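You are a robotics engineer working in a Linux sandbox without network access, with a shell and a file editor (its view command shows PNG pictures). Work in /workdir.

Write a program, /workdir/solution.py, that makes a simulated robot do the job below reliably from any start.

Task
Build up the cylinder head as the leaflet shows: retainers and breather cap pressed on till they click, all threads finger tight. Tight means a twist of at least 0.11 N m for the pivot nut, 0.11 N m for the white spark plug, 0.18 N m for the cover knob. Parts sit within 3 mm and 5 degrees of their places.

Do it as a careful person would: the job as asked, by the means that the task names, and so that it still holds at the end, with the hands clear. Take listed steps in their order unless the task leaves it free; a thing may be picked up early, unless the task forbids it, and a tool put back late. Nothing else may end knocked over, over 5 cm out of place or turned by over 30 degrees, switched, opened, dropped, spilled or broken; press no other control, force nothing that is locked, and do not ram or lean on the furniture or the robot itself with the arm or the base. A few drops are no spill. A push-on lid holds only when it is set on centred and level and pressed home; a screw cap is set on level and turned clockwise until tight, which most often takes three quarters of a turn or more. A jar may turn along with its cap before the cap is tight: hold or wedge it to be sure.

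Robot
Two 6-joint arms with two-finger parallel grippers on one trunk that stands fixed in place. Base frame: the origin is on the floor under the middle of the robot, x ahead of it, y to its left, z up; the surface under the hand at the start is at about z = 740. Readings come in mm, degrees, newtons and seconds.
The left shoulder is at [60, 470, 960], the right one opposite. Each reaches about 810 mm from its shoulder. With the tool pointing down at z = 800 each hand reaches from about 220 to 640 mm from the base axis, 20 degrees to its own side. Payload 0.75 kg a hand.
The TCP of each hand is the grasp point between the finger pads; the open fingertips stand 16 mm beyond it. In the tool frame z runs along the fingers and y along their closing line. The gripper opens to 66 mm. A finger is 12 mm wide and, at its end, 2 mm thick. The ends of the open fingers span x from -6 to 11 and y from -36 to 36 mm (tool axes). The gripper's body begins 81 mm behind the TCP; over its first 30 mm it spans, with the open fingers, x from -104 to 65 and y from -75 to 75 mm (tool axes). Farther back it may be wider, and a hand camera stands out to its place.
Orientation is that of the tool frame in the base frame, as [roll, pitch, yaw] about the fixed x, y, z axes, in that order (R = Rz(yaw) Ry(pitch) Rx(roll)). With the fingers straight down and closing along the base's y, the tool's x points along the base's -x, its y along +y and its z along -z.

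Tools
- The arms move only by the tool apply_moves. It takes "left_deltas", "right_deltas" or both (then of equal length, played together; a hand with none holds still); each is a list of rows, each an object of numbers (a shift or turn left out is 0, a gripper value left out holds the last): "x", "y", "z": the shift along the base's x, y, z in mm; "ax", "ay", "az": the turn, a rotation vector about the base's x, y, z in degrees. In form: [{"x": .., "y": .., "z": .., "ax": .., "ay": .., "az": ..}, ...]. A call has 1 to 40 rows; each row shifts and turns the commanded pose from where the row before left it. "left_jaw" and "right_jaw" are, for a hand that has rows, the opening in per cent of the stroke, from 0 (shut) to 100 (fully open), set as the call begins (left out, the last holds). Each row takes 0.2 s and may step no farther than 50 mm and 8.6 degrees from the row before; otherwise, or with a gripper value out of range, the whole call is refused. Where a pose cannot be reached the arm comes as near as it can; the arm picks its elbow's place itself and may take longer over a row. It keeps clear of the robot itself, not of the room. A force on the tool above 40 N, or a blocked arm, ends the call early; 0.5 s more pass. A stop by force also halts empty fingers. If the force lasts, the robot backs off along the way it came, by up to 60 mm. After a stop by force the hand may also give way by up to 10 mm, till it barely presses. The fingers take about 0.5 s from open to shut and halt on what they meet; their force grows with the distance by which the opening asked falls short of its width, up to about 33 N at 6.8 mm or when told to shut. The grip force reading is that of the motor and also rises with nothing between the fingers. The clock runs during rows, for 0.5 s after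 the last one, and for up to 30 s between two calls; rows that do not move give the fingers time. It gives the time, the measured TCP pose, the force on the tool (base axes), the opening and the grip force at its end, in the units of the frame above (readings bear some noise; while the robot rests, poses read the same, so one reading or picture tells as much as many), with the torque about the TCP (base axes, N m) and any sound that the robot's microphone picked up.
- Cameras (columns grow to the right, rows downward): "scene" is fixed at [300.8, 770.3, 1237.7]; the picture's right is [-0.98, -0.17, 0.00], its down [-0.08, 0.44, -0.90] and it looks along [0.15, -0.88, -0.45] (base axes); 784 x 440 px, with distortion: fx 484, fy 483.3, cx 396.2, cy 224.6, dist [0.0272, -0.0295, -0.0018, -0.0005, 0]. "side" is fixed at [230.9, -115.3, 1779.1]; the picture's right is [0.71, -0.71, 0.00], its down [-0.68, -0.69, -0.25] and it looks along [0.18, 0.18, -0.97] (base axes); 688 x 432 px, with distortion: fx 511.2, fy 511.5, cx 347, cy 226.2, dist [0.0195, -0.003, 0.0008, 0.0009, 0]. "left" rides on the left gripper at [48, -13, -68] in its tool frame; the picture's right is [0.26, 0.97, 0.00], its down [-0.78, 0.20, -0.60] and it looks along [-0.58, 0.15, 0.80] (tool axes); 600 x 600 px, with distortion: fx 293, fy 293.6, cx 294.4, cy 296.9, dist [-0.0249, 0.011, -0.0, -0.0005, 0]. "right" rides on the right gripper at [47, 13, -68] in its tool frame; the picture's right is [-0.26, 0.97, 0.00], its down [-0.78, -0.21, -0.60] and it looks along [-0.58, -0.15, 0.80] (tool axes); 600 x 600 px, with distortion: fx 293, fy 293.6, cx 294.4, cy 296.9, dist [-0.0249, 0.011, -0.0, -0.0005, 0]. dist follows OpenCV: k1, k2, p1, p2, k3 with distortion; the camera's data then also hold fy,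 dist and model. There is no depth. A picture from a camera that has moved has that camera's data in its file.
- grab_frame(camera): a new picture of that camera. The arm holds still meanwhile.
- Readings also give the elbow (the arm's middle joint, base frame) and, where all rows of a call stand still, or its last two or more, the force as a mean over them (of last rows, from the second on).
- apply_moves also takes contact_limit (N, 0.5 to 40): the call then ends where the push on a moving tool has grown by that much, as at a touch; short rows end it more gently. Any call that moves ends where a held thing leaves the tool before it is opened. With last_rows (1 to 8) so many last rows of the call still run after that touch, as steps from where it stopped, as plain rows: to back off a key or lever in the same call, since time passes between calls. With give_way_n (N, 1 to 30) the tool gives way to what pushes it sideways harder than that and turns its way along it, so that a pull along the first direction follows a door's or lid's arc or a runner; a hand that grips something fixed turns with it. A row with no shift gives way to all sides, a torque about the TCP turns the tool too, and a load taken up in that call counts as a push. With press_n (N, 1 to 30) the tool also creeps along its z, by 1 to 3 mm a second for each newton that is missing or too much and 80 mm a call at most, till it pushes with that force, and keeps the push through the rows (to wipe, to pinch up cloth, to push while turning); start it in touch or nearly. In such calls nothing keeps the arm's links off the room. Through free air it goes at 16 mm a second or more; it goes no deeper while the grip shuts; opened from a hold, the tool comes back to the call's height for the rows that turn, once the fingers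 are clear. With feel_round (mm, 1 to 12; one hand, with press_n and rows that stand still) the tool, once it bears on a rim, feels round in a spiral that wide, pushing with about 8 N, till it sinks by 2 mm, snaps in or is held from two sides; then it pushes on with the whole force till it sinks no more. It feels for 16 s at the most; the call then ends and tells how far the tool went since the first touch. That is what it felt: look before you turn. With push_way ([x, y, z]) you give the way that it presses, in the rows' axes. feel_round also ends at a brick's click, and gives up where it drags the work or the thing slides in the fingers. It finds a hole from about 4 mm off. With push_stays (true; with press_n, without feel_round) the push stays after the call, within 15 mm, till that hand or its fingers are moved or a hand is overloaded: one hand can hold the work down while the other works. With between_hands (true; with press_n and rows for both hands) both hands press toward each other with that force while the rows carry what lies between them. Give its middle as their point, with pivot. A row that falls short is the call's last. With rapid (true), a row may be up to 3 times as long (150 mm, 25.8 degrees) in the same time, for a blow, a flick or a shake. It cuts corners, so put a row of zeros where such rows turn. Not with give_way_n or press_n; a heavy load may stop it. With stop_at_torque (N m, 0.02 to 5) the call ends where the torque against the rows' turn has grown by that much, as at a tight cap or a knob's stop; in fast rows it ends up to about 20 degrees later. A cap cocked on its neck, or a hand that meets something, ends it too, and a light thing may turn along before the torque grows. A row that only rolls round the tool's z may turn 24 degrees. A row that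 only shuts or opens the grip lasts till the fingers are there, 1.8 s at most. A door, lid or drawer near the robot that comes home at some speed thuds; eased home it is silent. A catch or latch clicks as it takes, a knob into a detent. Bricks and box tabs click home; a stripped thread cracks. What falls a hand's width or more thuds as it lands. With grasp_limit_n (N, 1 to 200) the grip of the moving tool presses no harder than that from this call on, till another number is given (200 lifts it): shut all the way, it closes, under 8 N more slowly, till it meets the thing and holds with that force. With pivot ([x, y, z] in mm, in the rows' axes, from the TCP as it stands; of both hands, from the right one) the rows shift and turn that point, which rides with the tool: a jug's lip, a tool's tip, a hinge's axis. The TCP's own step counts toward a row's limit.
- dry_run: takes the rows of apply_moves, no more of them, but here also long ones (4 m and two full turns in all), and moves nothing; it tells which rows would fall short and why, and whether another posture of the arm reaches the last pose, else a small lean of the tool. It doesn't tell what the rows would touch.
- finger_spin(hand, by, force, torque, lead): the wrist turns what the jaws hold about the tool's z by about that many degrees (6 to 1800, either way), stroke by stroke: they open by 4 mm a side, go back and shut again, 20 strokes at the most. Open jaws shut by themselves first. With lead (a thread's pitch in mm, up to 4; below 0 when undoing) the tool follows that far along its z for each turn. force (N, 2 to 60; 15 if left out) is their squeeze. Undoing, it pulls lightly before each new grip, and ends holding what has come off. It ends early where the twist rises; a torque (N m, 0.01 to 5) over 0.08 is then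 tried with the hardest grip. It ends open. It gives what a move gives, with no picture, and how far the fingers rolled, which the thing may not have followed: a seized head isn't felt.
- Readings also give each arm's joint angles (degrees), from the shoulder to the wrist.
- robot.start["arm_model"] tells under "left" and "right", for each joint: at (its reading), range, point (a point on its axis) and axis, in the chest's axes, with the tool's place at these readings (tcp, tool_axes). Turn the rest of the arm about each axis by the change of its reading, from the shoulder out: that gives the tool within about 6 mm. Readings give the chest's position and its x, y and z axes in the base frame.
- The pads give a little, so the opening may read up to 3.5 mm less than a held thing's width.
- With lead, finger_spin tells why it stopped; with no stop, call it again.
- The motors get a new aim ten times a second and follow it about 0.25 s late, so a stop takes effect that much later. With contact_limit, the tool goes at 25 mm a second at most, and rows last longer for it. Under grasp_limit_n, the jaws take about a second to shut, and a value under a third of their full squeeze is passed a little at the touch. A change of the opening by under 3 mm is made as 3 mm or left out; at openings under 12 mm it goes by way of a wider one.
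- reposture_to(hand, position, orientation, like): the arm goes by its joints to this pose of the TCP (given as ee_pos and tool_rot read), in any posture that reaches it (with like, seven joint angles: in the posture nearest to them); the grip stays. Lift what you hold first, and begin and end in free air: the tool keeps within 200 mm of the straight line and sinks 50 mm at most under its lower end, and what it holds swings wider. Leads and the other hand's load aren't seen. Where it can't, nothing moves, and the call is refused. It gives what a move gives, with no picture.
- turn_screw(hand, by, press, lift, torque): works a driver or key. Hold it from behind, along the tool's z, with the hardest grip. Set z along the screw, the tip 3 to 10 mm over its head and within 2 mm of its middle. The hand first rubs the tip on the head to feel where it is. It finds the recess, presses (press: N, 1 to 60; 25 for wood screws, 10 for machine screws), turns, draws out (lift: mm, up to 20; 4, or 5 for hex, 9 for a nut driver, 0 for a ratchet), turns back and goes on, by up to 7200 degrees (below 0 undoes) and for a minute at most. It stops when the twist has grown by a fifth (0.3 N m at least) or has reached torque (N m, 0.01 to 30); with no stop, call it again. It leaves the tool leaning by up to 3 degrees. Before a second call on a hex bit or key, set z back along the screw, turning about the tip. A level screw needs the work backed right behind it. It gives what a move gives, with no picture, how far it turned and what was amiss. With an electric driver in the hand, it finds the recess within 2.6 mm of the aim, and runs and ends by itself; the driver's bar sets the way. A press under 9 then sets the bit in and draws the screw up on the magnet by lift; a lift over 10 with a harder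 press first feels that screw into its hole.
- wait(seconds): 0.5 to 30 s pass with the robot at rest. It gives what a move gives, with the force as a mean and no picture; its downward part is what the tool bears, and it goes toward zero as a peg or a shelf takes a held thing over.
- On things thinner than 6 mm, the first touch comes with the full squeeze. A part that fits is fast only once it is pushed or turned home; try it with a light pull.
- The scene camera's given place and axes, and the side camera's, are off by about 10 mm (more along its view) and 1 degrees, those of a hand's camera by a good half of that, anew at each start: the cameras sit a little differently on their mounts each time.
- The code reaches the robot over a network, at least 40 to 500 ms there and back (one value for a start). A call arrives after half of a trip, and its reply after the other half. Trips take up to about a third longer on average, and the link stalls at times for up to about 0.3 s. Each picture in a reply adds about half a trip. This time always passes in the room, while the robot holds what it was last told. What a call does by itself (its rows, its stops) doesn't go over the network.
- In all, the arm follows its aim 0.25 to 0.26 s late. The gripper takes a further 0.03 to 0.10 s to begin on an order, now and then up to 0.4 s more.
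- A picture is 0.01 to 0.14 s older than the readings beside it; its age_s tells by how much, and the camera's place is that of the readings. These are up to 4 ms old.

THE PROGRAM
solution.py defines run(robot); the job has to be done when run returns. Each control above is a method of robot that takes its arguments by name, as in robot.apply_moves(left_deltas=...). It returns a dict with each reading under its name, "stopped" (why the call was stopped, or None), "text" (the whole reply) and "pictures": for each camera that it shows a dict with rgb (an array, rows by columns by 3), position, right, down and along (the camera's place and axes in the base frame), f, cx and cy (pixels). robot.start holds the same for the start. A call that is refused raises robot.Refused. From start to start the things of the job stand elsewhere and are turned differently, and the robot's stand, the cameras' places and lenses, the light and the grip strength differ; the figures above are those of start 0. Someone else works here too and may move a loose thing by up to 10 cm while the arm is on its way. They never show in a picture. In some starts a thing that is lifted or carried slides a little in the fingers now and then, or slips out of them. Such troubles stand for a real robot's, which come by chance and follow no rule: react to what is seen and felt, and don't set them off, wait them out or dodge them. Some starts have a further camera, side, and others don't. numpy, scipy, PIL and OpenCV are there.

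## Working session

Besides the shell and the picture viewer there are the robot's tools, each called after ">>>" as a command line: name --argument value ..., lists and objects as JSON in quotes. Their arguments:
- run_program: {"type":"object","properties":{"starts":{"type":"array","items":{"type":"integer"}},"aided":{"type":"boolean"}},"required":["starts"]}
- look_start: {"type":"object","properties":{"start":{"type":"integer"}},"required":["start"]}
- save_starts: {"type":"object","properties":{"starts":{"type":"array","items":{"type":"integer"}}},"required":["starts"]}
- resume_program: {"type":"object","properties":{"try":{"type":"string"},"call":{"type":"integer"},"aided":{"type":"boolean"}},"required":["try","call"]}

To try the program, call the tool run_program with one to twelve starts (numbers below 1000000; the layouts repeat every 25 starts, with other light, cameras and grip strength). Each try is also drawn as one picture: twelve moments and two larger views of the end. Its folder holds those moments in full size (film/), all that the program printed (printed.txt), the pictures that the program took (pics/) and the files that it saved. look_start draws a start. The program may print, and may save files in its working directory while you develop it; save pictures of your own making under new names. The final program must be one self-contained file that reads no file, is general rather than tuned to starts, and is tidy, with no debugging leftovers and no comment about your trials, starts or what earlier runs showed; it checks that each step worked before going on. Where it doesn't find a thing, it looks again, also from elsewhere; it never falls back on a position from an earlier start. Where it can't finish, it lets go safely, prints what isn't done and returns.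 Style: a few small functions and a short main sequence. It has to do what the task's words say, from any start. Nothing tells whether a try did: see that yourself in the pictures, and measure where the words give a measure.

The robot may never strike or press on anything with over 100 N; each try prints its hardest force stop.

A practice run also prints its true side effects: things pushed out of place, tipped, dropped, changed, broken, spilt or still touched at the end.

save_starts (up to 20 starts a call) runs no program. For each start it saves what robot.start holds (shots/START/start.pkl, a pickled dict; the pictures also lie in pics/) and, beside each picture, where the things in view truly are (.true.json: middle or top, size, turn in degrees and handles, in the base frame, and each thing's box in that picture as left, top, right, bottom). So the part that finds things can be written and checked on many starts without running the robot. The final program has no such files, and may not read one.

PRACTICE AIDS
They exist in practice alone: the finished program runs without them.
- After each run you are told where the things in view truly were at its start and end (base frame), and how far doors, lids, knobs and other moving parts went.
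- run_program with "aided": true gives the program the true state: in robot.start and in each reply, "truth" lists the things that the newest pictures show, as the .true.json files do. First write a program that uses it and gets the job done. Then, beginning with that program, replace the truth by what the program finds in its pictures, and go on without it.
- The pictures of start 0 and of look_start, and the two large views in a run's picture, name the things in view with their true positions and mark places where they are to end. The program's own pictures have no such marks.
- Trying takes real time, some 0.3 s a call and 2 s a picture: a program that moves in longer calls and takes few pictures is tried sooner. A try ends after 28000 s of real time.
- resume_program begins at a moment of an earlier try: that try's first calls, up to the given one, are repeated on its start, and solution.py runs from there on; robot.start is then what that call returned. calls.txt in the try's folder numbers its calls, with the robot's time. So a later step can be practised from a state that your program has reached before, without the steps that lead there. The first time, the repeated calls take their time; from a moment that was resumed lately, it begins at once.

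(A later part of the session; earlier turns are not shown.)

```bash
cd /workdir; ls; wc -l src/*.py dev/*.py
```

```text
dev
pics
runs
shots
solution.py
src
start0
tools
v
   237 src/arm.py
   368 src/find.py
   182 src/geom.py
   371 src/job.py
   107 src/kin.py
   138 src/parts.py
   197 src/plan.py
   146 src/sight.py
    88 src/world.py
    92 dev/base.py
     3 dev/config.py
   119 dev/edge.py
    95 dev/harness.py
   123 dev/phys.py
    12 dev/rec.py
  2278 total
```

```bash
cd /workdir; cat src/job.py
```

```text
from plan import *

# ---------------------------------------------------------------- the job

SURVEY = [(x, side * y, 0) for side in (1, -1) for x, y in ((-100, 90), (-100, 290), (110, 290), (125, 110))] + [(135, 0, 0)]
PECKS = np.vstack([np.zeros((2, 3)), ring(1.2, 0, sides=4)[[0, 2, 1, 3]], ring(2.2, 0, sides=4)[[0, 2, 1, 3]]])
FINGER_EDGE = np.array([8.4, 0, 15])
GRIP_PLAY = np.array([1.2, 0.25, 1.2, 0.8, 2.5, 1.5])
TIGHT = 0.2     # N m


class Team:
    """Both arms, of which one works while the other is parked, and what they know of the scene."""

    def __init__(self, robot):
        self.arms = [Arm(robot, side) for side in ("left", "right")]
        self.robot, self.active, self.scene = robot, self.arms[0], None
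        self.chance = np.random.default_rng(0)

    def set_out(self):
        pictures = self.robot.start["pictures"]
        for attempt in range(3):
            work = find_board([Picture(data) for data in pictures.values()])
            if work is not None:
                deck = prism(plate((500, 1500), 0, -250, (-110, 0)), -120) + self.active.shoulder * (1, 0, 1)
                self.scene = Scene(apply(inv(work), deck))
                for arm in self.arms:
                    arm.set_out(work, self.scene)
                return
            for arm in self.arms:
                arm.call("apply_moves", **{arm.side + "_deltas": [{"y": 30 * np.sign(arm.shoulder[1]), "z": 20}] * 2})
            pictures = {name: self.robot.grab_frame(camera=name)["pictures"][name] for name in pictures}
        raise Setback("the board is not to be seen")

    def use(self, arm):
        for other in self.arms:
            if other is not arm and not other.parked:
                other.park()
        if arm.parked:
            arm.cal.loosen(2)
        arm.parked, self.active = False, arm
        return arm

    def vary(self, amount):
        """Give the arms other preferences, so that a new attempt goes another way."""
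        for arm in self.arms:
            arm.whim = amount * self.chance.normal(size=6) / 60

    def view(self, points, distance=270):
        stations = [vantage(self.arms, self.scene, np.array(point, float), distance) for point in points]
        pictures = []
        for arm, tool in sorted(stations, key=lambda station: station[0] is not self.active):
            if arm:
                self.use(arm).travel(arm.joints(tool), jaw=STROKE)
                pictures.append(arm.look(fit_fingers=True))
        return [picture for picture in pictures if picture.share is None or picture.share > 0.5]


def survey(team):
    pictures = team.view(SURVEY)
    team.scene.place_leaflet(pictures)
    team.scene.locate([part for part in team.scene.parts if not part.perched], pictures)
    note("survey", team)  # dev


def search(team, part):
    """Look round where the part was last seen, and then everywhere."""
    if part.last_seen is not None:
        middle = part.last_seen * (1, 1, 0)
        pictures = team.view(middle + ring(60, 0, sides=3), 220)
        team.scene.locate([other for other in team.scene.parts if other.pose is None], pictures, middle[:2], (150, 150), least=0.1)
        note("search", team, part)  # dev
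    if part.pose is None:
        part.last_seen = None
        survey(team)
    if part.pose is None:
        raise Setback("the " + part.kind.name + " is not to be seen")


def close_in(team, part):
    """Bring a hand over the part, see it from close by, and settle how to take it."""
    scene = team.scene
    for _ in range(4):
        plan = choose(team.arms, scene, part)
        note("plan", part, plan)  # dev
        arm, tool = plan.arm, plan.start @ plan.grasp.tool
        hover = lifted(tool, HOVER, away(tool))
        wide = cramp(scene.relief(), hover[None], STROKE)[0] < 2.5
        team.use(arm).travel(arm.joints(hover), jaw=STROKE if wide else plan.grasp.gap)
        if not scene.confirm(part, arm.look(part)):
            raise Setback("the " + part.kind.name + " is not where it was")
        note("confirm", part)  # dev
        start = part.kind.nearest(part.pose, plan.start)
        now = start @ plan.grasp.tool
        way = inv(tool) @ now
        if norm(way[:3, 3]) < 12 and norm(turn_vector(way)) < 15 and cheapest(arm, scene.relief(), now[None], plan.grasp.gap)[0] < plan.cost + 8:
            return plan._replace(start=start)
    raise Setback("it is unclear how the " + part.kind.name + " lies")


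def gauge(arm, afresh=False):
    """Look at how the held part sits in the fingers; gives the share of its edges that were found."""
    picture, spread = arm.look(arm.held), GRIP_PLAY * (1 if afresh else 0.4)
    frame, share, slid = track(arm.held.kind, arm.tool @ arm.grasp, picture, spread, 5 * GRIP_PLAY, arm.share, arm.tool @ pose(PAD))
    arm.hold = inv(arm.tool) @ frame
    if afresh or slid:
        arm.grasp, arm.share = arm.hold, share
    note("gauge", arm, share, slid)  # dev
    return share


def take(part, plan):
    arm, grasp, part.pose = plan.arm, plan.grasp, plan.start
    tool, height = part.pose @ grasp.tool, 18
    arm.move(arm.line(lifted(tool, height, away(tool))), jaw=grasp.gap)
    for _ in range(5):
        part.pose, share = refit(part.kind, part.pose, [arm.look(part)], (1.5, 1.5, 0.5, 1, 1, 3))
        tool = part.pose @ grasp.tool
        miss = apply(lifted(tool, height, away(tool)) - arm.tool, PAD)
        note("near", part, share, miss)  # dev
        if share < 0.3:
            raise Setback("the " + part.kind.name + " is not under the hand")
        if not height and norm(miss[:2]) < 1.6 and abs(miss[2]) < 1.3:
            break
        height *= norm(miss[:2]) > (grasp.gap - grasp.width) / 4
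        arm.move([arm.steer(lifted(tool, height, away(tool)))])
    arm.grip(0)
    if abs(arm.gap + 1 - grasp.width) > 3.5:
        raise Setback("the fingers did not close on the " + part.kind.name)
    arm.grasp = arm.hold = pose((inv(arm.tool) @ tool)[:3, 3] * (1, 0, 1)) @ inv(grasp.hold)
    arm.held, arm.share, clearance = part, 0.75, max(40, part.kind.clear) if part.perched else 40
    part.perched = False
    arm.rise(clearance)
    if gauge(arm, afresh=True) < 0.35:
        raise Setback("the " + part.kind.name + " does not show in the fingers")


def best_end(arm, ends):
    """Where to let the part go, as it now sits in the fingers."""
    _, k = giving(arm, arm.scene.relief(arm.held), ends, inv(arm.hold), arm.gap)
    if k is None:
        raise Setback("the " + arm.held.kind.name + " can't be put there as it is held")
    return ends.poses[k]


def align(arm, target, within):
    """Steer the held part to a pose under the camera's eye."""
    for patience in np.linspace(1, 1.5, 6):
        miss = target @ inv(arm.load)
        shift = (target - arm.load)[:3, 3]
        if max(norm(shift[:2]) / within, abs(shift[2]) / 2.2, angle(miss[:3, 2], Z) / 1.6) < patience:
            return
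        arm.move([arm.steer(target @ inv(arm.hold), arm.hold[:3, 3], 2)])
        gauge(arm)


def lower(arm, target, force):
    """Go down with the held part and push a little; gives how far it stays short."""
    tool, tip = pose((target - arm.load)[:3, 3]) @ arm.tool, arm.hold[:3, 3]
    path = [arm.steer(tool, tip, 2)] if (arm.load - target)[2, 3] < 14 else arm.line(tool)
    arm.move(path, pace=0.3, push=arm.lean_on(-force * Z, tip), learn=0)
    gauge(arm)
    return (arm.load - target)[2, 3]


def let_go(arm, opening):
    arm.relax()
    arm.held.pose = arm.load
    arm.grip(max(arm.gap + opening, 13))
    arm.held = None
    arm.rise(45)


def set_aside(arm, ends):
    part, end = arm.held, best_end(arm, ends)
    arm.travel(arm.joints(lifted(end, 45) @ inv(arm.hold)))
    gauge(arm)
    align(arm, lifted(end, 8), 4)
    lower(arm, end, 1)
    let_go(arm, 14)
    note("aside", part)  # dev


def insert(arm, ends):
    """Lower the held part into its place; where it catches, lift it and try a little to one side."""
    kind, end = arm.held.kind, best_end(arm, ends)
    seat = pose(arm.held.goal[:3, 3], end[:3, :3])
    arm.travel(arm.joints(lifted(seat, kind.clear + 15) @ inv(arm.hold)))
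    gauge(arm)
    if kind.clear > kind.entry:
        align(arm, lifted(seat, kind.clear), 1.8)
    entry = lifted(seat, max(kind.entry, (end - seat)[2, 3] + 4))
    for offset in PECKS:
        align(arm, pose(offset) @ entry, 0.7)
        probed = (entry - end)[2, 3] < 16 or lower(arm, pose(offset - 12 * Z) @ entry, 0) < 4.5
        if probed and (lower(arm, pose(offset) @ end, 3) < 1.9 if kind.drops == (0,) else lower(arm, end, 0) < 4):
            return lifted(seat, kind.loose)
        note("caught", arm)  # dev
        arm.rise((entry - arm.load)[2, 3] + 4)
        gauge(arm, afresh=True)
    raise Setback("the " + kind.name + " does not go in")


def inspect(arm, part, expected):
    """Check from above that a part that was let go sits where it should."""
    frame, share, _ = track(part.kind, expected, arm.look(part), (0.4, 0.4, 2, 1, 1, 2), (4, 4, 6, 8, 8, 10), 0.7)
    miss = frame @ inv(expected)
    part.pose, part.perched = frame, True
    part.placed = share > 0.3 and np.abs(frame - expected)[:3, 3].max() < 2.8 and norm(turn_vector(miss)[:2 + (part.kind.turns < 3)]) < 4.5
    note("inspect", part, share)  # dev
    if share <= 0.3:
        part.lose()
    if not part.placed:
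        raise Setback("the " + part.kind.name + " does not sit right")
    if part.kind.turns > 2:
        part.pose = expected


def carry(team, part):
    plan = close_in(team, part)
    arm = plan.arm
    take(part, plan)
    if not plan.ends.final:
        return set_aside(arm, plan.ends)
    clicks = arm.clicks
    seat = insert(arm, plan.ends)
    let_go(arm, 6)
    inspect(arm, part, seat)
    part.done = not part.kind.thread and (not part.kind.click or arm.clicks > clicks)
    if part.kind is COVER:
        team.scene.take_in(part)


def guide(arm, tool, point, within):
    """Steer a point of the empty hand to its place under the camera's eye."""
    for patience in np.linspace(1, 1.5, 5):
        arm.look()
        miss = apply(tool - arm.tool, point)
        if max(norm(miss[:2]) / within, abs(miss[2]) / 2) < patience:
            return
        arm.move([arm.steer(tool, point, 1.5)])


def press(team, part):
    """Push on the middle of the part with the fingers' edge, harder and harder till it clicks."""
    height, gap = part.kind.click
    tools = np.vstack([leaning(spun(lifted(part.pose, height)), lean, FINGER_EDGE) for lean in range(9, 50, 8)])
    arm, tool = approach(team.arms, team.scene.relief(part), tools, gap)
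    if arm is None:
        raise Setback("no hand can press the " + part.kind.name)
    team.use(arm).travel(arm.joints(lifted(tool, 40)), jaw=gap)
    guide(arm, lifted(tool, 4), FINGER_EDGE, 0.8)
    arm.move([arm.steer(tool, FINGER_EDGE)], push=arm.lean_on(-2 * Z, FINGER_EDGE), learn=0)
    touch, clicks = arm.q, arm.clicks
    for force in (12, 17, 22, 27, 33):
        arm.move([touch], pace=0.3, push=arm.lean_on(-force * Z, FINGER_EDGE), learn=0)
        note("press", arm, force)  # dev
        part.done = arm.clicks > clicks
        if part.done:
            part.pose = pose(part.goal[:3, 3], part.pose[:3, :3])
            break
    arm.relax()
    arm.rise(40)
    if not part.done:
        raise Setback("the " + part.kind.name + " does not click")


def twist(arm, tools, gap, pace):
    """One stroke with the fingers shut and back with them open; tells in which of its steps the torque stopped it."""
    path, stop = arm.through(tools), None
    try:
        arm.move(path[1:], pace, pause=3, rest=0, jaw=0, learn=0, stop_at_torque=TIGHT)
    except Setback as setback:
        if "torque" not in str(setback):
            raise
        stop = np.abs(path - arm.q).sum(1).argmin()
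    note("twist", arm, stop)  # dev
    arm.move(path[stop::-1], 2.5, pause=3, jaw=gap, learn=0.2)
    return stop


def tighten(team, part):
    """Turn the part down its thread, stroke by stroke, till the torque stops two strokes running."""
    (pitch, _, width), kind = part.kind.thread, part.kind
    arm, tools = stroke(team.arms, team.scene, part)
    gap, step, stop = 1.16 * width + 7, pitch * (len(tools) - 1) / 24, None
    note("stroke", arm, part, tools)  # dev
    team.use(arm).travel(arm.joints(lifted(part.pose @ tools[0], 40)), jaw=gap)
    guide(arm, lifted(part.pose @ tools[0], 16), PAD, 2)
    guide(arm, part.pose @ tools[0], PAD, 1.6)
    for _ in range(int((kind.loose + 3) / step) + 2):
        snug = stop is not None
        part.pose = lifted(part.pose, -min(step, (part.pose - part.goal)[2, 3]))
        stop = twist(arm, part.pose @ tools, gap, 1 if snug else 2.5)
        if snug and stop is not None and stop < 6:
            break
        arm.cal.loosen(0.3)
        arm.look()
    arm.move(arm.through(part.pose @ tools[1:4]), pause=3, jaw=0, learn=0)    # a stop springs back a little
    note("snug", arm, part)  # dev
    arm.grip(gap)
    arm.rise(40)
    frame, share = refit(kind, part.pose, [arm.look(part)], (0.3, 0.3, 2.5, 0.5, 0.5, 20))
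    part.done = abs((frame - part.goal)[2, 3]) < 2.5
    note("tight", arm, part, frame, share)  # dev
    if not part.done:
        part.pose, part.placed = frame, stop is not None or (frame - part.goal)[2, 3] < 0.7 * kind.loose
        raise Setback("the " + kind.name + " does not run down its thread")


def recover(team):
    """Get the working hand free, and set down what it still holds."""
    arm = team.active
    for _ in range(3):
        with suppress(Setback):
            arm.relax()
            if arm.held:
                arm.grip(0)
            if arm.held and arm.gap > 3:
                arm.rise(arm.held.kind.clear if arm.load[2, 3] < arm.held.goal[2, 3] + arm.held.kind.clear else 10)
                arm.held.pose = arm.load
                set_aside(arm, aside_ends([arm], team.scene, arm.held))
            elif arm.held:
                arm.held.pose = arm.load
                arm.held.lose()
                arm.held = None
            if arm.reply[arm.side + "_gripper_force"] > 5:
                arm.grip(arm.gap + 8)
            arm.anchor()
            return arm.cal.loosen(3)


def install(team, part):
    """Go on with one part, from whatever state it is in, till it is done."""
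    setbacks = 0
    for _ in range(20):
        note("step", team, part)  # dev
        try:
            if part.pose is None:
                search(team, part)
            elif not part.placed:
                carry(team, part)
            elif part.kind.click:
                press(team, part)
            else:
                tighten(team, part)
        except Setback as setback:
            print(f"{part.kind.name}: {setback}")
            note("setback", team, part, setback)  # dev
            setbacks += 1
            recover(team)
            team.vary(setbacks > 1)
        if part.done or setbacks > 8:
            break
    team.vary(0)
    return part.done


def run(robot):
    team = Team(robot)
    try:
        team.set_out()
        survey(team)
        for part in team.scene.parts:
            if not install(team, part):
                break
        team.active.park()
    except Setback as setback:
        print(setback)
    left = [part.kind.name for part in (team.scene.parts if team.scene else parts_list()) if not part.done]
    print("Not done: " + ", ".join(left) if left else "The head is built up.")
```

```bash
cd /workdir; cat src/geom.py src/sight.py src/world.py
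```

```text
import copy
import itertools
from collections import Counter, namedtuple
from contextlib import suppress
from dataclasses import dataclass
from functools import cache, cached_property

import cv2
import numpy as np
from numpy.linalg import inv, norm
from scipy.optimize import LinearConstraint, milp
from scipy.spatial import ConvexHull
from scipy.spatial.transform import Rotation

# ---------------------------------------------------------------- geometry

X, Y, Z = np.eye(3)


def unit(v):
    return np.asarray(v, float) / (norm(v, axis=-1, keepdims=True) + 1e-12)


def turn(degrees):
    """Rotation matrix of a rotation vector."""
    return cv2.Rodrigues(np.radians(np.asarray(degrees, float)))[0]


def turn_vector(rotation):
    return np.degrees(cv2.Rodrigues(np.ascontiguousarray(rotation[:3, :3]))[0].ravel())


def angle(a, b):
    return np.degrees(np.arccos(np.clip(unit(a) @ unit(b), -1, 1)))


def bearing(v):
    return np.degrees(np.arctan2(v[1], v[0]))


def pose(place=(0, 0, 0), rotation=np.eye(3)):
    frame = np.eye(4)
    frame[:3, :3], frame[:3, 3] = rotation, place
    return frame


def nudge(x):
    return pose(x[:3], turn(x[3:6]))


def apply(frame, points):
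    return np.asarray(points, float) @ frame[:3, :3].T + frame[:3, 3]


def apply_each(frames, points):
    return points @ frames[:, :3, :3].transpose(0, 2, 1) + frames[:, None, :3, 3]


def lifted(frame, height, way=Z):
    return pose(height * way) @ frame


def about(point, degrees):
    """The motion that turns round a point."""
    return pose(point, turn(degrees)) @ pose(-np.asarray(point, float))


def ring(radius, z, centre=(0, 0), sides=24):
    t = np.arange(sides) * 2 * np.pi / sides
    return np.c_[centre[0] + radius * np.cos(t), centre[1] + radius * np.sin(t), np.full(sides, z)]


def plate(size, radius, z, centre=(0, 0)):
    """Corners of a rectangle with rounded corners."""
    steps = np.linspace(0, 90, 5 if radius else 1)
    t = np.radians(np.concatenate([steps + 90 * k for k in range(4)]))
    corners = np.repeat([(1, 1), (-1, 1), (-1, -1), (1, -1)], len(steps), 0)
    xy = centre + corners * (np.array(size) / 2 - radius) + radius * np.c_[np.cos(t), np.sin(t)]
    return np.c_[xy, np.full(len(t), z)]


def prism(outline, top):
    return np.vstack([outline, outline * (1, 1, 0) + top * Z])


def post(radius, bottom, top, centre=(0, 0), sides=24):
    return prism(ring(radius, bottom, centre, sides), top)


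def faces(corners):
    """Bounding planes of the convex hull."""
    return np.unique(ConvexHull(corners).equations.round(5), axis=0)


def depth_outside(solids, points):
    """How far each point is, at the least, from the nearest solid; negative inside."""
    return np.min([(points @ s[:, :3].T + s[:, 3]).max(-1) for s in solids], 0)


def entry(solid, eye, rays):
    """After how many of its lengths each ray enters the solid."""
    rate = rays @ solid[:, :3].T
    t = -(solid[:, :3] @ eye + solid[:, 3]) / np.where(rate == 0, 1e-9, rate)
    enter, leave = np.where(rate < 0, t, 0).max(1), np.where(rate >= 0, t, np.inf).min(1)
    return np.where(enter < leave, enter, np.inf)


def behind(solid, eye, points):
    """Which points the solid hides from the eye."""
    return entry(solid, eye, points - eye) < 1.0002


def moved(solids, frame):
    back = inv(frame)
    return [solid @ back for solid in solids]


def scatter(triangles, area):
    """About one point for each `area` of the triangles, with the number of its triangle."""
    total = np.cumsum(norm(np.cross(*(triangles[:, 1:] - triangles[:, :1]).transpose(1, 0, 2)), axis=1) / 2)
    for n, i in enumerate(np.searchsorted(total, np.arange(area / 2, total[-1], area))):
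        a, b = sorted((n * 0.7549 % 1, n * 0.5698 % 1))
        yield i, (a, b - a, 1 - b) @ triangles[i]


class Shape:
    """Convex solids with rims and printed lines on them, sampled along their edges."""

    SMOOTH, SHARP, PRINTED = range(3)

    def __init__(self, solids, rims=(), prints=(), lines=(), step=2.0):
        self.bodies, self.solids = solids, [faces(corners) for corners in solids]
        self.corners = np.vstack([*solids, *lines])
        self.step, rows, skin = step, [], []
        for owner, corners in enumerate(solids):
            hull = ConvexHull(corners)
            skin += [np.r_[p, hull.equations[i, :3], owner] for i, p in scatter(corners[hull.simplices], 2 * step ** 2)]
            for i, k in itertools.product(range(len(hull.simplices)), range(3)):
                j = hull.neighbors[i, k]
                n1, n2 = hull.equations[[i, j], :3]
                if i < j and n1 @ n2 < 0.9999:
                    ends = corners[np.delete(hull.simplices[i], k)]
                    rows += self._sample(*ends, n1, n2, n1 @ n2 < 0.8, owner)
        for kind, loops in ((self.SHARP, rims), (self.PRINTED, prints)):
            for loop in loops:
                up = unit(np.cross(loop[1] - loop[0], loop[2] - loop[1]))
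                for a, b in zip(loop, np.roll(loop, -1, 0)):
                    rows += self._sample(a + 0.1 * up, b + 0.1 * up, up, up, kind, -1)
        for a, b in lines:
            rows += self._sample(a, b, Z, -Z, self.SHARP, -1)
        self.rows, self.skin = (self._bare(np.array(found)) for found in (rows, skin))

    def _sample(self, a, b, n1, n2, kind, owner):
        count = max(1, round(norm(b - a) / self.step))
        return [np.r_[a + (b - a) * (k + 0.5) / count, unit(b - a), n1, n2, kind, norm(b - a) / count, owner] for k in range(count)]

    def _bare(self, rows):
        """Leave out what lies within or against another of the solids."""
        for owner, solid in enumerate(self.solids):
            rows = rows[(rows[:, -1] == owner) | (depth_outside([solid], rows[:, :3]) > 0.01)] if len(rows) else rows
        return rows

    def _unhidden(self, rows, eye):
        for owner, solid in enumerate(self.solids):
            rows = rows[(rows[:, -1] == owner) | ~behind(solid, eye, rows[:, :3])]
        return rows

    def edges(self, eye):
        """Points, directions and kinds of the edges that show from the eye."""
        rows = self.rows
        f1, f2 = (((eye - rows[:, :3]) * rows[:, k:k + 3]).sum(1) > 0 for k in (6, 9))
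        rows = self._unhidden(rows[(f1 != f2) | (f1 & (rows[:, 12] != self.SMOOTH))], eye)
        return rows[:, :3], rows[:, 3:6], rows[:, 12] == self.PRINTED

    def surface(self, eye):
        """Points of the surface that shows from the eye, the area that each shows, and its solid."""
        rows = self._unhidden(self.skin[((eye - self.skin[:, :3]) * self.skin[:, 3:6]).sum(1) > 0], eye)
        return rows[:, :3], 2 * self.step ** 2 * (unit(eye - rows[:, :3]) * rows[:, 3:6]).sum(1), rows[:, 6].astype(int)


HOOK = [lambda *a: None]  # dev
note = lambda *a: HOOK[0](*a)  # dev
from geom import *

# ---------------------------------------------------------------- pictures

BINS = 8


class Picture:
    """A camera frame. `blind` holds the solids that block its view, in its own frame, and `fingers` those of its hand."""

    def __init__(self, data):
        self.rgb = np.ascontiguousarray(data["rgb"])
        self.focal = np.array([data["f"], data.get("fy", data["f"])])
        self.centre = np.array([data["cx"], data["cy"]])
        self.dist = np.array(data.get("dist", np.zeros(5)), float)
        u, _, v = np.linalg.svd(np.c_[data["right"], data["down"], data["along"]])
        self.pose = pose(data["position"], u @ v)
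        self.blind, self.fingers = [], []

    def pixels(self, points):
        """Pixels of points given in the camera's frame."""
        xy = np.clip(points[..., :2] / np.maximum(points[..., 2:], 1), -1.8, 1.8)
        x, y = xy[..., :1], xy[..., 1:]
        k1, k2, p1, p2, k3 = self.dist
        r = x * x + y * y
        skew = np.concatenate([2 * p1 * x * y + p2 * (r + 2 * x * x), p1 * (r + 2 * y * y) + 2 * p2 * x * y], -1)
        return (xy * (1 + r * (k1 + r * (k2 + r * k3))) + skew) * self.focal + self.centre

    def shows(self, points):
        uv = self.pixels(points)
        seen = (points[:, 2] > 15) & (uv > 4).all(1) & (uv < np.array(self.rgb.shape[1::-1]) - 5).all(1)
        for solid in self.blind:
            seen[seen] = ~behind(solid, np.zeros(3), points[seen])
        return seen

    def outline(self, shape, frame):
        """The visible edges of a shape that stands at `frame` before the camera."""
        points, ways, printed = shape.edges(inv(frame)[:3, 3])
        seen = self.shows(apply(frame, points))
        points, ways = points[seen], ways[seen]
        uv = self.pixels(apply(frame, points))
        along = unit(self.pixels(apply(frame, points + 0.1 * ways)) - uv)
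        return points, uv, along, printed[seen]

    def repainted(self, rgb):
        other = copy.copy(self)
        other.__dict__ = {name: value for name, value in vars(self).items() if name not in ("tone", "chamfer")}
        other.rgb = rgb
        return other

    @cached_property
    def tone(self):
        return 16 * np.sqrt(cv2.GaussianBlur(self.rgb.astype(np.float32), (0, 0), 0.8) + 4)

    @cached_property
    def chamfer(self):
        """For each direction, the distance from every pixel to the nearest edge that runs that way."""
        smooth = cv2.GaussianBlur(self.tone, (0, 0), 0.7)
        dx, dy = (cv2.Sobel(smooth, cv2.CV_16S, *d) for d in ((1, 0), (0, 1)))
        size = np.hypot(dx, dy)
        low = max(14.0, 3 * float(np.median(size.max(2))))
        edge = cv2.Canny(dx, dy, low, 1.5 * low, L2gradient=True) > 0
        slope = np.take_along_axis(np.arctan2(dx, -dy), size.argmax(2)[..., None], 2)[..., 0] * BINS / np.pi
        off = [np.abs((slope - k + BINS / 2) % BINS - BINS / 2) for k in range(BINS)]
        return np.array([cv2.distanceTransform(np.uint8(~edge | (o > 0.9)), cv2.DIST_L2, 3).clip(0, 999) for o in off], np.float16)

    def misfit(self, uv, along):
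        """Distance from each pixel to an edge of the given direction."""
        way = np.rint(np.arctan2(along[:, 1], along[:, 0]) * BINS / np.pi).astype(int) % BINS
        u, v = (np.clip(np.rint(uv[..., k]).astype(int), 0, self.rgb.shape[1 - k] - 1) for k in (0, 1))
        return np.float32(self.chamfer[way, v, u])

    def crossings(self, uv, along, printed, window):
        """Offsets and strengths of the four clearest edges on a line across each point."""
        s = np.arange(-window - 3, window + 3.1, 0.5)
        line = uv[:, None] + s[:, None] * (along @ [[0, -1], [1, 0]])[:, None]
        tone = sum(sample(self.tone, line + k * along[:, None]) for k in (-1, 0, 1)) / 3
        step = norm(tone[:, 8:-4] - tone[:, 4:-8], axis=2) / 3.4
        white = cv2.GaussianBlur(tone[..., 0] + tone[..., 2], (7, 1), 1.2)
        left, mid, right = white[:, :-12], white[:, 6:-6], white[:, 12:]
        ridge = np.where(mid - np.maximum(left, right) > 4, (2 * mid - left - right) / 8, 0)
        r = np.where(printed[:, None], ridge, step)
        peaks = np.where((r[:, 1:-1] > r[:, :-2]) & (r[:, 1:-1] >= r[:, 2:]) & (r[:, 1:-1] > 2), r[:, 1:-1], 0)
        i = np.argsort(-peaks, 1)[:, :4]
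        a, b, c = (np.take_along_axis(r, i + k, 1) for k in range(3))
        shift = np.clip((a - c) / (2 * np.minimum(a - 2 * b + c, -1e-6)), -0.5, 0.5)
        return s[i + 7] + shift / 2, np.minimum(np.take_along_axis(peaks, i, 1) / 12, 1)


def sample(image, uv):
    return cv2.remap(image, np.float32(uv), None, cv2.INTER_LINEAR, borderMode=cv2.BORDER_REPLICATE)


def linearise(views, place, x):
    """For each view the visible edge points, and how they move in the picture with x."""
    frames = [place(x + 1e-3 * e) for e in np.eye(len(x))]
    for k, ((picture, shape), frame) in enumerate(zip(views, place(x))):
        points, uv, along, printed = picture.outline(shape, frame)
        if len(points):
            rate = np.stack([picture.pixels(apply(f[k], points)) - uv for f in frames], -1) / 1e-3
            yield picture, uv, along, printed, rate


def search(views, place, x, scales, seed=0):
    """Annealed random search for the x that lays the shapes' edges on the pictures' edges."""
    rng, cloud = np.random.default_rng(seed), None
    found = list(linearise(views, place, x))
    for scale in scales:
        if cloud is None:
            cloud = rng.normal(size=(6000, len(x)))
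        else:
            cloud = cloud[rng.integers(len(cloud), size=(3, 2000))]
            cloud = cloud[0] + (cloud[1] - cloud[2]) * rng.uniform(0, 0.7, (2000, 1)) ** 2
        cost = (cloud ** 2).sum(1) / 400
        for picture, uv, along, _, rate in found:
            few = slice(None, None, 1 + len(uv) // 250)
            guess = uv[few] + np.einsum("pij,nj->npi", rate[few], cloud - x)
            cost += np.minimum(picture.misfit(guess, along[few]) / scale, 1).mean(1) / len(found)
        cloud = cloud[np.argsort(cost)[:120]]
    return cloud[0]


def fit(views, place, x, windows):
    """Fit x, which is standard normal beforehand, so that each (picture, shape) agrees at place(x).

    Returns x, its information matrix and the share of the edges that were found.
    """
    information, share = np.eye(len(x)), 0
    for window in windows:
        sigma, rows = max(0.7, 0.3 * window), []
        for picture, uv, along, printed, rate in linearise(views, place, x):
            across = np.einsum("pi,pij->pj", along @ [[0, -1], [1, 0]], rate)
            rows.append((across, *picture.crossings(uv, along, printed, window)))
        if not rows:
            break
        rate, offset, strength = (np.vstack(column) for column in zip(*rows))
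        step = np.zeros(len(x))
        for _ in range(8):
            error = offset - (rate @ step)[:, None]
            weight = strength * np.exp(-0.5 * (error / sigma) ** 2)
            weight /= weight.sum(1, keepdims=True) + 0.1
            gain = rate.T / (2 * sigma) ** 2
            information = gain * weight.sum(1) @ rate + np.eye(len(x))
            step += np.linalg.solve(information, gain @ (weight * error).sum(1) - x - step)
        x, share = x + step, (weight.sum(1) > 0.4).mean()
    return x, information, share
from sight import *

# ---------------------------------------------------------------- the work
# Work frame: the origin is on the board under the middle of the head, x points to the leaflet.

BOARD_SIZE, BOARD_MIDDLE, BOARD_THICK = (309, 721), (-30.1, 0), 10
TABLE_HEIGHT = 740
SIDES = (20, -20)


BLOCKS = [(BOARD_SIZE, BOARD_MIDDLE, 0, 0), ((32.6, 82.6), (80.3, 175.5), 4, 29.5),
          ((39.7, 90.9), (82.5, -176.3), 4, 21), ((34.4, 34.4), (18.2, -165.6), 4, 11.3),
          ((159.5, 163.5), (0, 0), 5, 11), ((8, 120), (-52.5, -165), 0, 8), ((8, 120), (-97.5, -165), 0, 8)]
ENGINE = prism(plate((141.6, 100.4), 18.5, 11), 90)
TUB = prism(plate((320, 250), 0, -BOARD_THICK, (250, -560)), 85)
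TABLE = prism(plate((3000, 3000), 0, -500), -BOARD_THICK)

BLUE, YELLOW, CORK, RED, BLACK, WHITE, STEEL = range(7)


def fixtures(more_solids=(), more_rims=()):
    """The board with its print, the holders and the bare head."""
    solids = [prism(plate(size, radius, 0 if top else -BOARD_THICK, middle), top) for size, middle, radius, top in BLOCKS]
    solids += [ENGINE, prism(plate((98, 94), 18.5, 90, (18, 0)), 98), post(7.4, 98, 118, (18, 0))]
    for y in SIDES:
        solids += [post(5.5, 98, 128, (18, y)), post(3.8, 128, 147, (18, y)), post(2.6, 104, 127, (-4, y))]
    rims = [ring(11.6, 98, (-54.2, 0)), ring(7.9, 98, (-54.2, 0)), plate((77.2, 71.5), 7.4, 104, (18, 0)),
            ring(7.2, 21, (82.5, -150.6)), ring(3.1, 21, (82.5, -205.8)), ring(4.7, 11.3, (18.2, -165.6))]
    prints = [ring(13.9, 0, (x, y)) for x in (-125, -65) for y in (150, 200)]
    prints += [ring(11.8, 0, (x, 270.1)) for x in (-124.7, -65)]
    prints += [plate((66.8, 25.3), 5, 0, (3.5, y)) for y in (150, 200)]
    prints += [plate((167.2, 172.2), 5, 0), plate((107.2, 104.2), 5, 0, (-15.2, -285.7))]
    return Shape([*solids, *more_solids], [*rims, *more_rims], prints, step=4)


def floor_height(xy):
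    """The height of what a thing would rest on there."""
    height = np.full(xy.shape[:-1], -float(BOARD_THICK))
    for size, middle, _, top in BLOCKS:
        height[(np.abs(xy[..., 0] - middle[0]) < size[0] / 2) & (np.abs(xy[..., 1] - middle[1]) < size[1] / 2)] = top
    return height


class Relief:
    """A height map of convex bodies on the table, also widened by several margins."""

    CELL, SIZE, MARGINS = 1.5, np.array([640, 1000]), np.float32([-1.5, 0, 1.5, 3, 4.5, 7.5, 12, 24])

    def __init__(self, bodies):
        top, sky = np.full(self.SIZE, -BOARD_THICK, np.float32), 1e6 * Z
        for corners in bodies:
            window = tuple(slice(low, high + 1) for low, high in zip(self.cells(corners.min(0)), self.cells(corners.max(0))))
            xy = (np.mgrid[window].reshape(2, -1).T - self.SIZE / 2) * self.CELL
            height = sky[2] * (1 - entry(faces(corners), sky, np.c_[xy, np.zeros(len(xy))] - sky))
            top[window] = np.maximum(top[window], height.reshape(top[window].shape))
        layers = [cv2.erode(top, None), top]
        for k in range(round(self.MARGINS[-1] / self.CELL)):
            layers.append(cv2.dilate(layers[-1], cv2.getStructuringElement((cv2.MORPH_RECT, cv2.MORPH_CROSS)[k % 2], (3, 3))))
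        self.tops = np.array([layers[round(margin / self.CELL) + 1].ravel() for margin in self.MARGINS])

    def cells(self, points):
        return np.rint(points[..., :2] / self.CELL + self.SIZE / 2).astype(int).clip(0, self.SIZE - 1)

    def room(self, points):
        """How far, at the least, each set of points keeps from the bodies; negative where it cuts in."""
        cells = self.cells(points) @ (self.SIZE[1], 1)
        return np.max([np.minimum((points[..., 2] - top[cells]).min(-1), margin) for top, margin in zip(self.tops, self.MARGINS)], 0)


def find_board(pictures):
    """The rough pose of the work frame in the base frame, from the board's green."""
    grid = np.dstack([*np.mgrid[0:1000:8, -1000:1000:8], np.full((125, 250), TABLE_HEIGHT + BOARD_THICK)])
    green, seen = np.zeros((2, *grid.shape[:2]), np.float32)
    for picture in pictures:
        points = apply(inv(picture.pose), grid)
        r, g, b = sample(cv2.blur(np.float32(picture.rgb), (3, 3)), picture.pixels(points)).transpose(2, 0, 1) + 4
        shown = picture.shows(points.reshape(-1, 3)).reshape(seen.shape)
        green += shown * (g > 1.27 * r) * (g > b) * (b > 0.7 * g)
        seen += shown * (g > 0.4 * np.percentile(picture.rgb, 90))
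    vote, fits = green / np.maximum(np.maximum(seen, green), 1), []
    for yaw in np.arange(-30, 30.1, 1.5):
        cells = np.dstack(np.mgrid[-440:441:8, -440:441:8]) @ turn(yaw * Z)[:2, :2]
        inside = (np.abs(cells - BOARD_MIDDLE) < np.divide(BOARD_SIZE, 2)).all(2) & (np.abs(cells) > 80).any(2)
        score = cv2.filter2D(vote, -1, np.float32(inside), borderType=cv2.BORDER_CONSTANT)
        score = cv2.GaussianBlur(score, (0, 0), 2)
        fits.append((score.max(), yaw, grid.reshape(-1, 3)[score.argmax()]))
    score, yaw, place = max(fits, key=lambda found: found[0] * (1 - (found[1] / 100) ** 2))
    return pose(place, turn(yaw * Z)) if score > 300 else None
```

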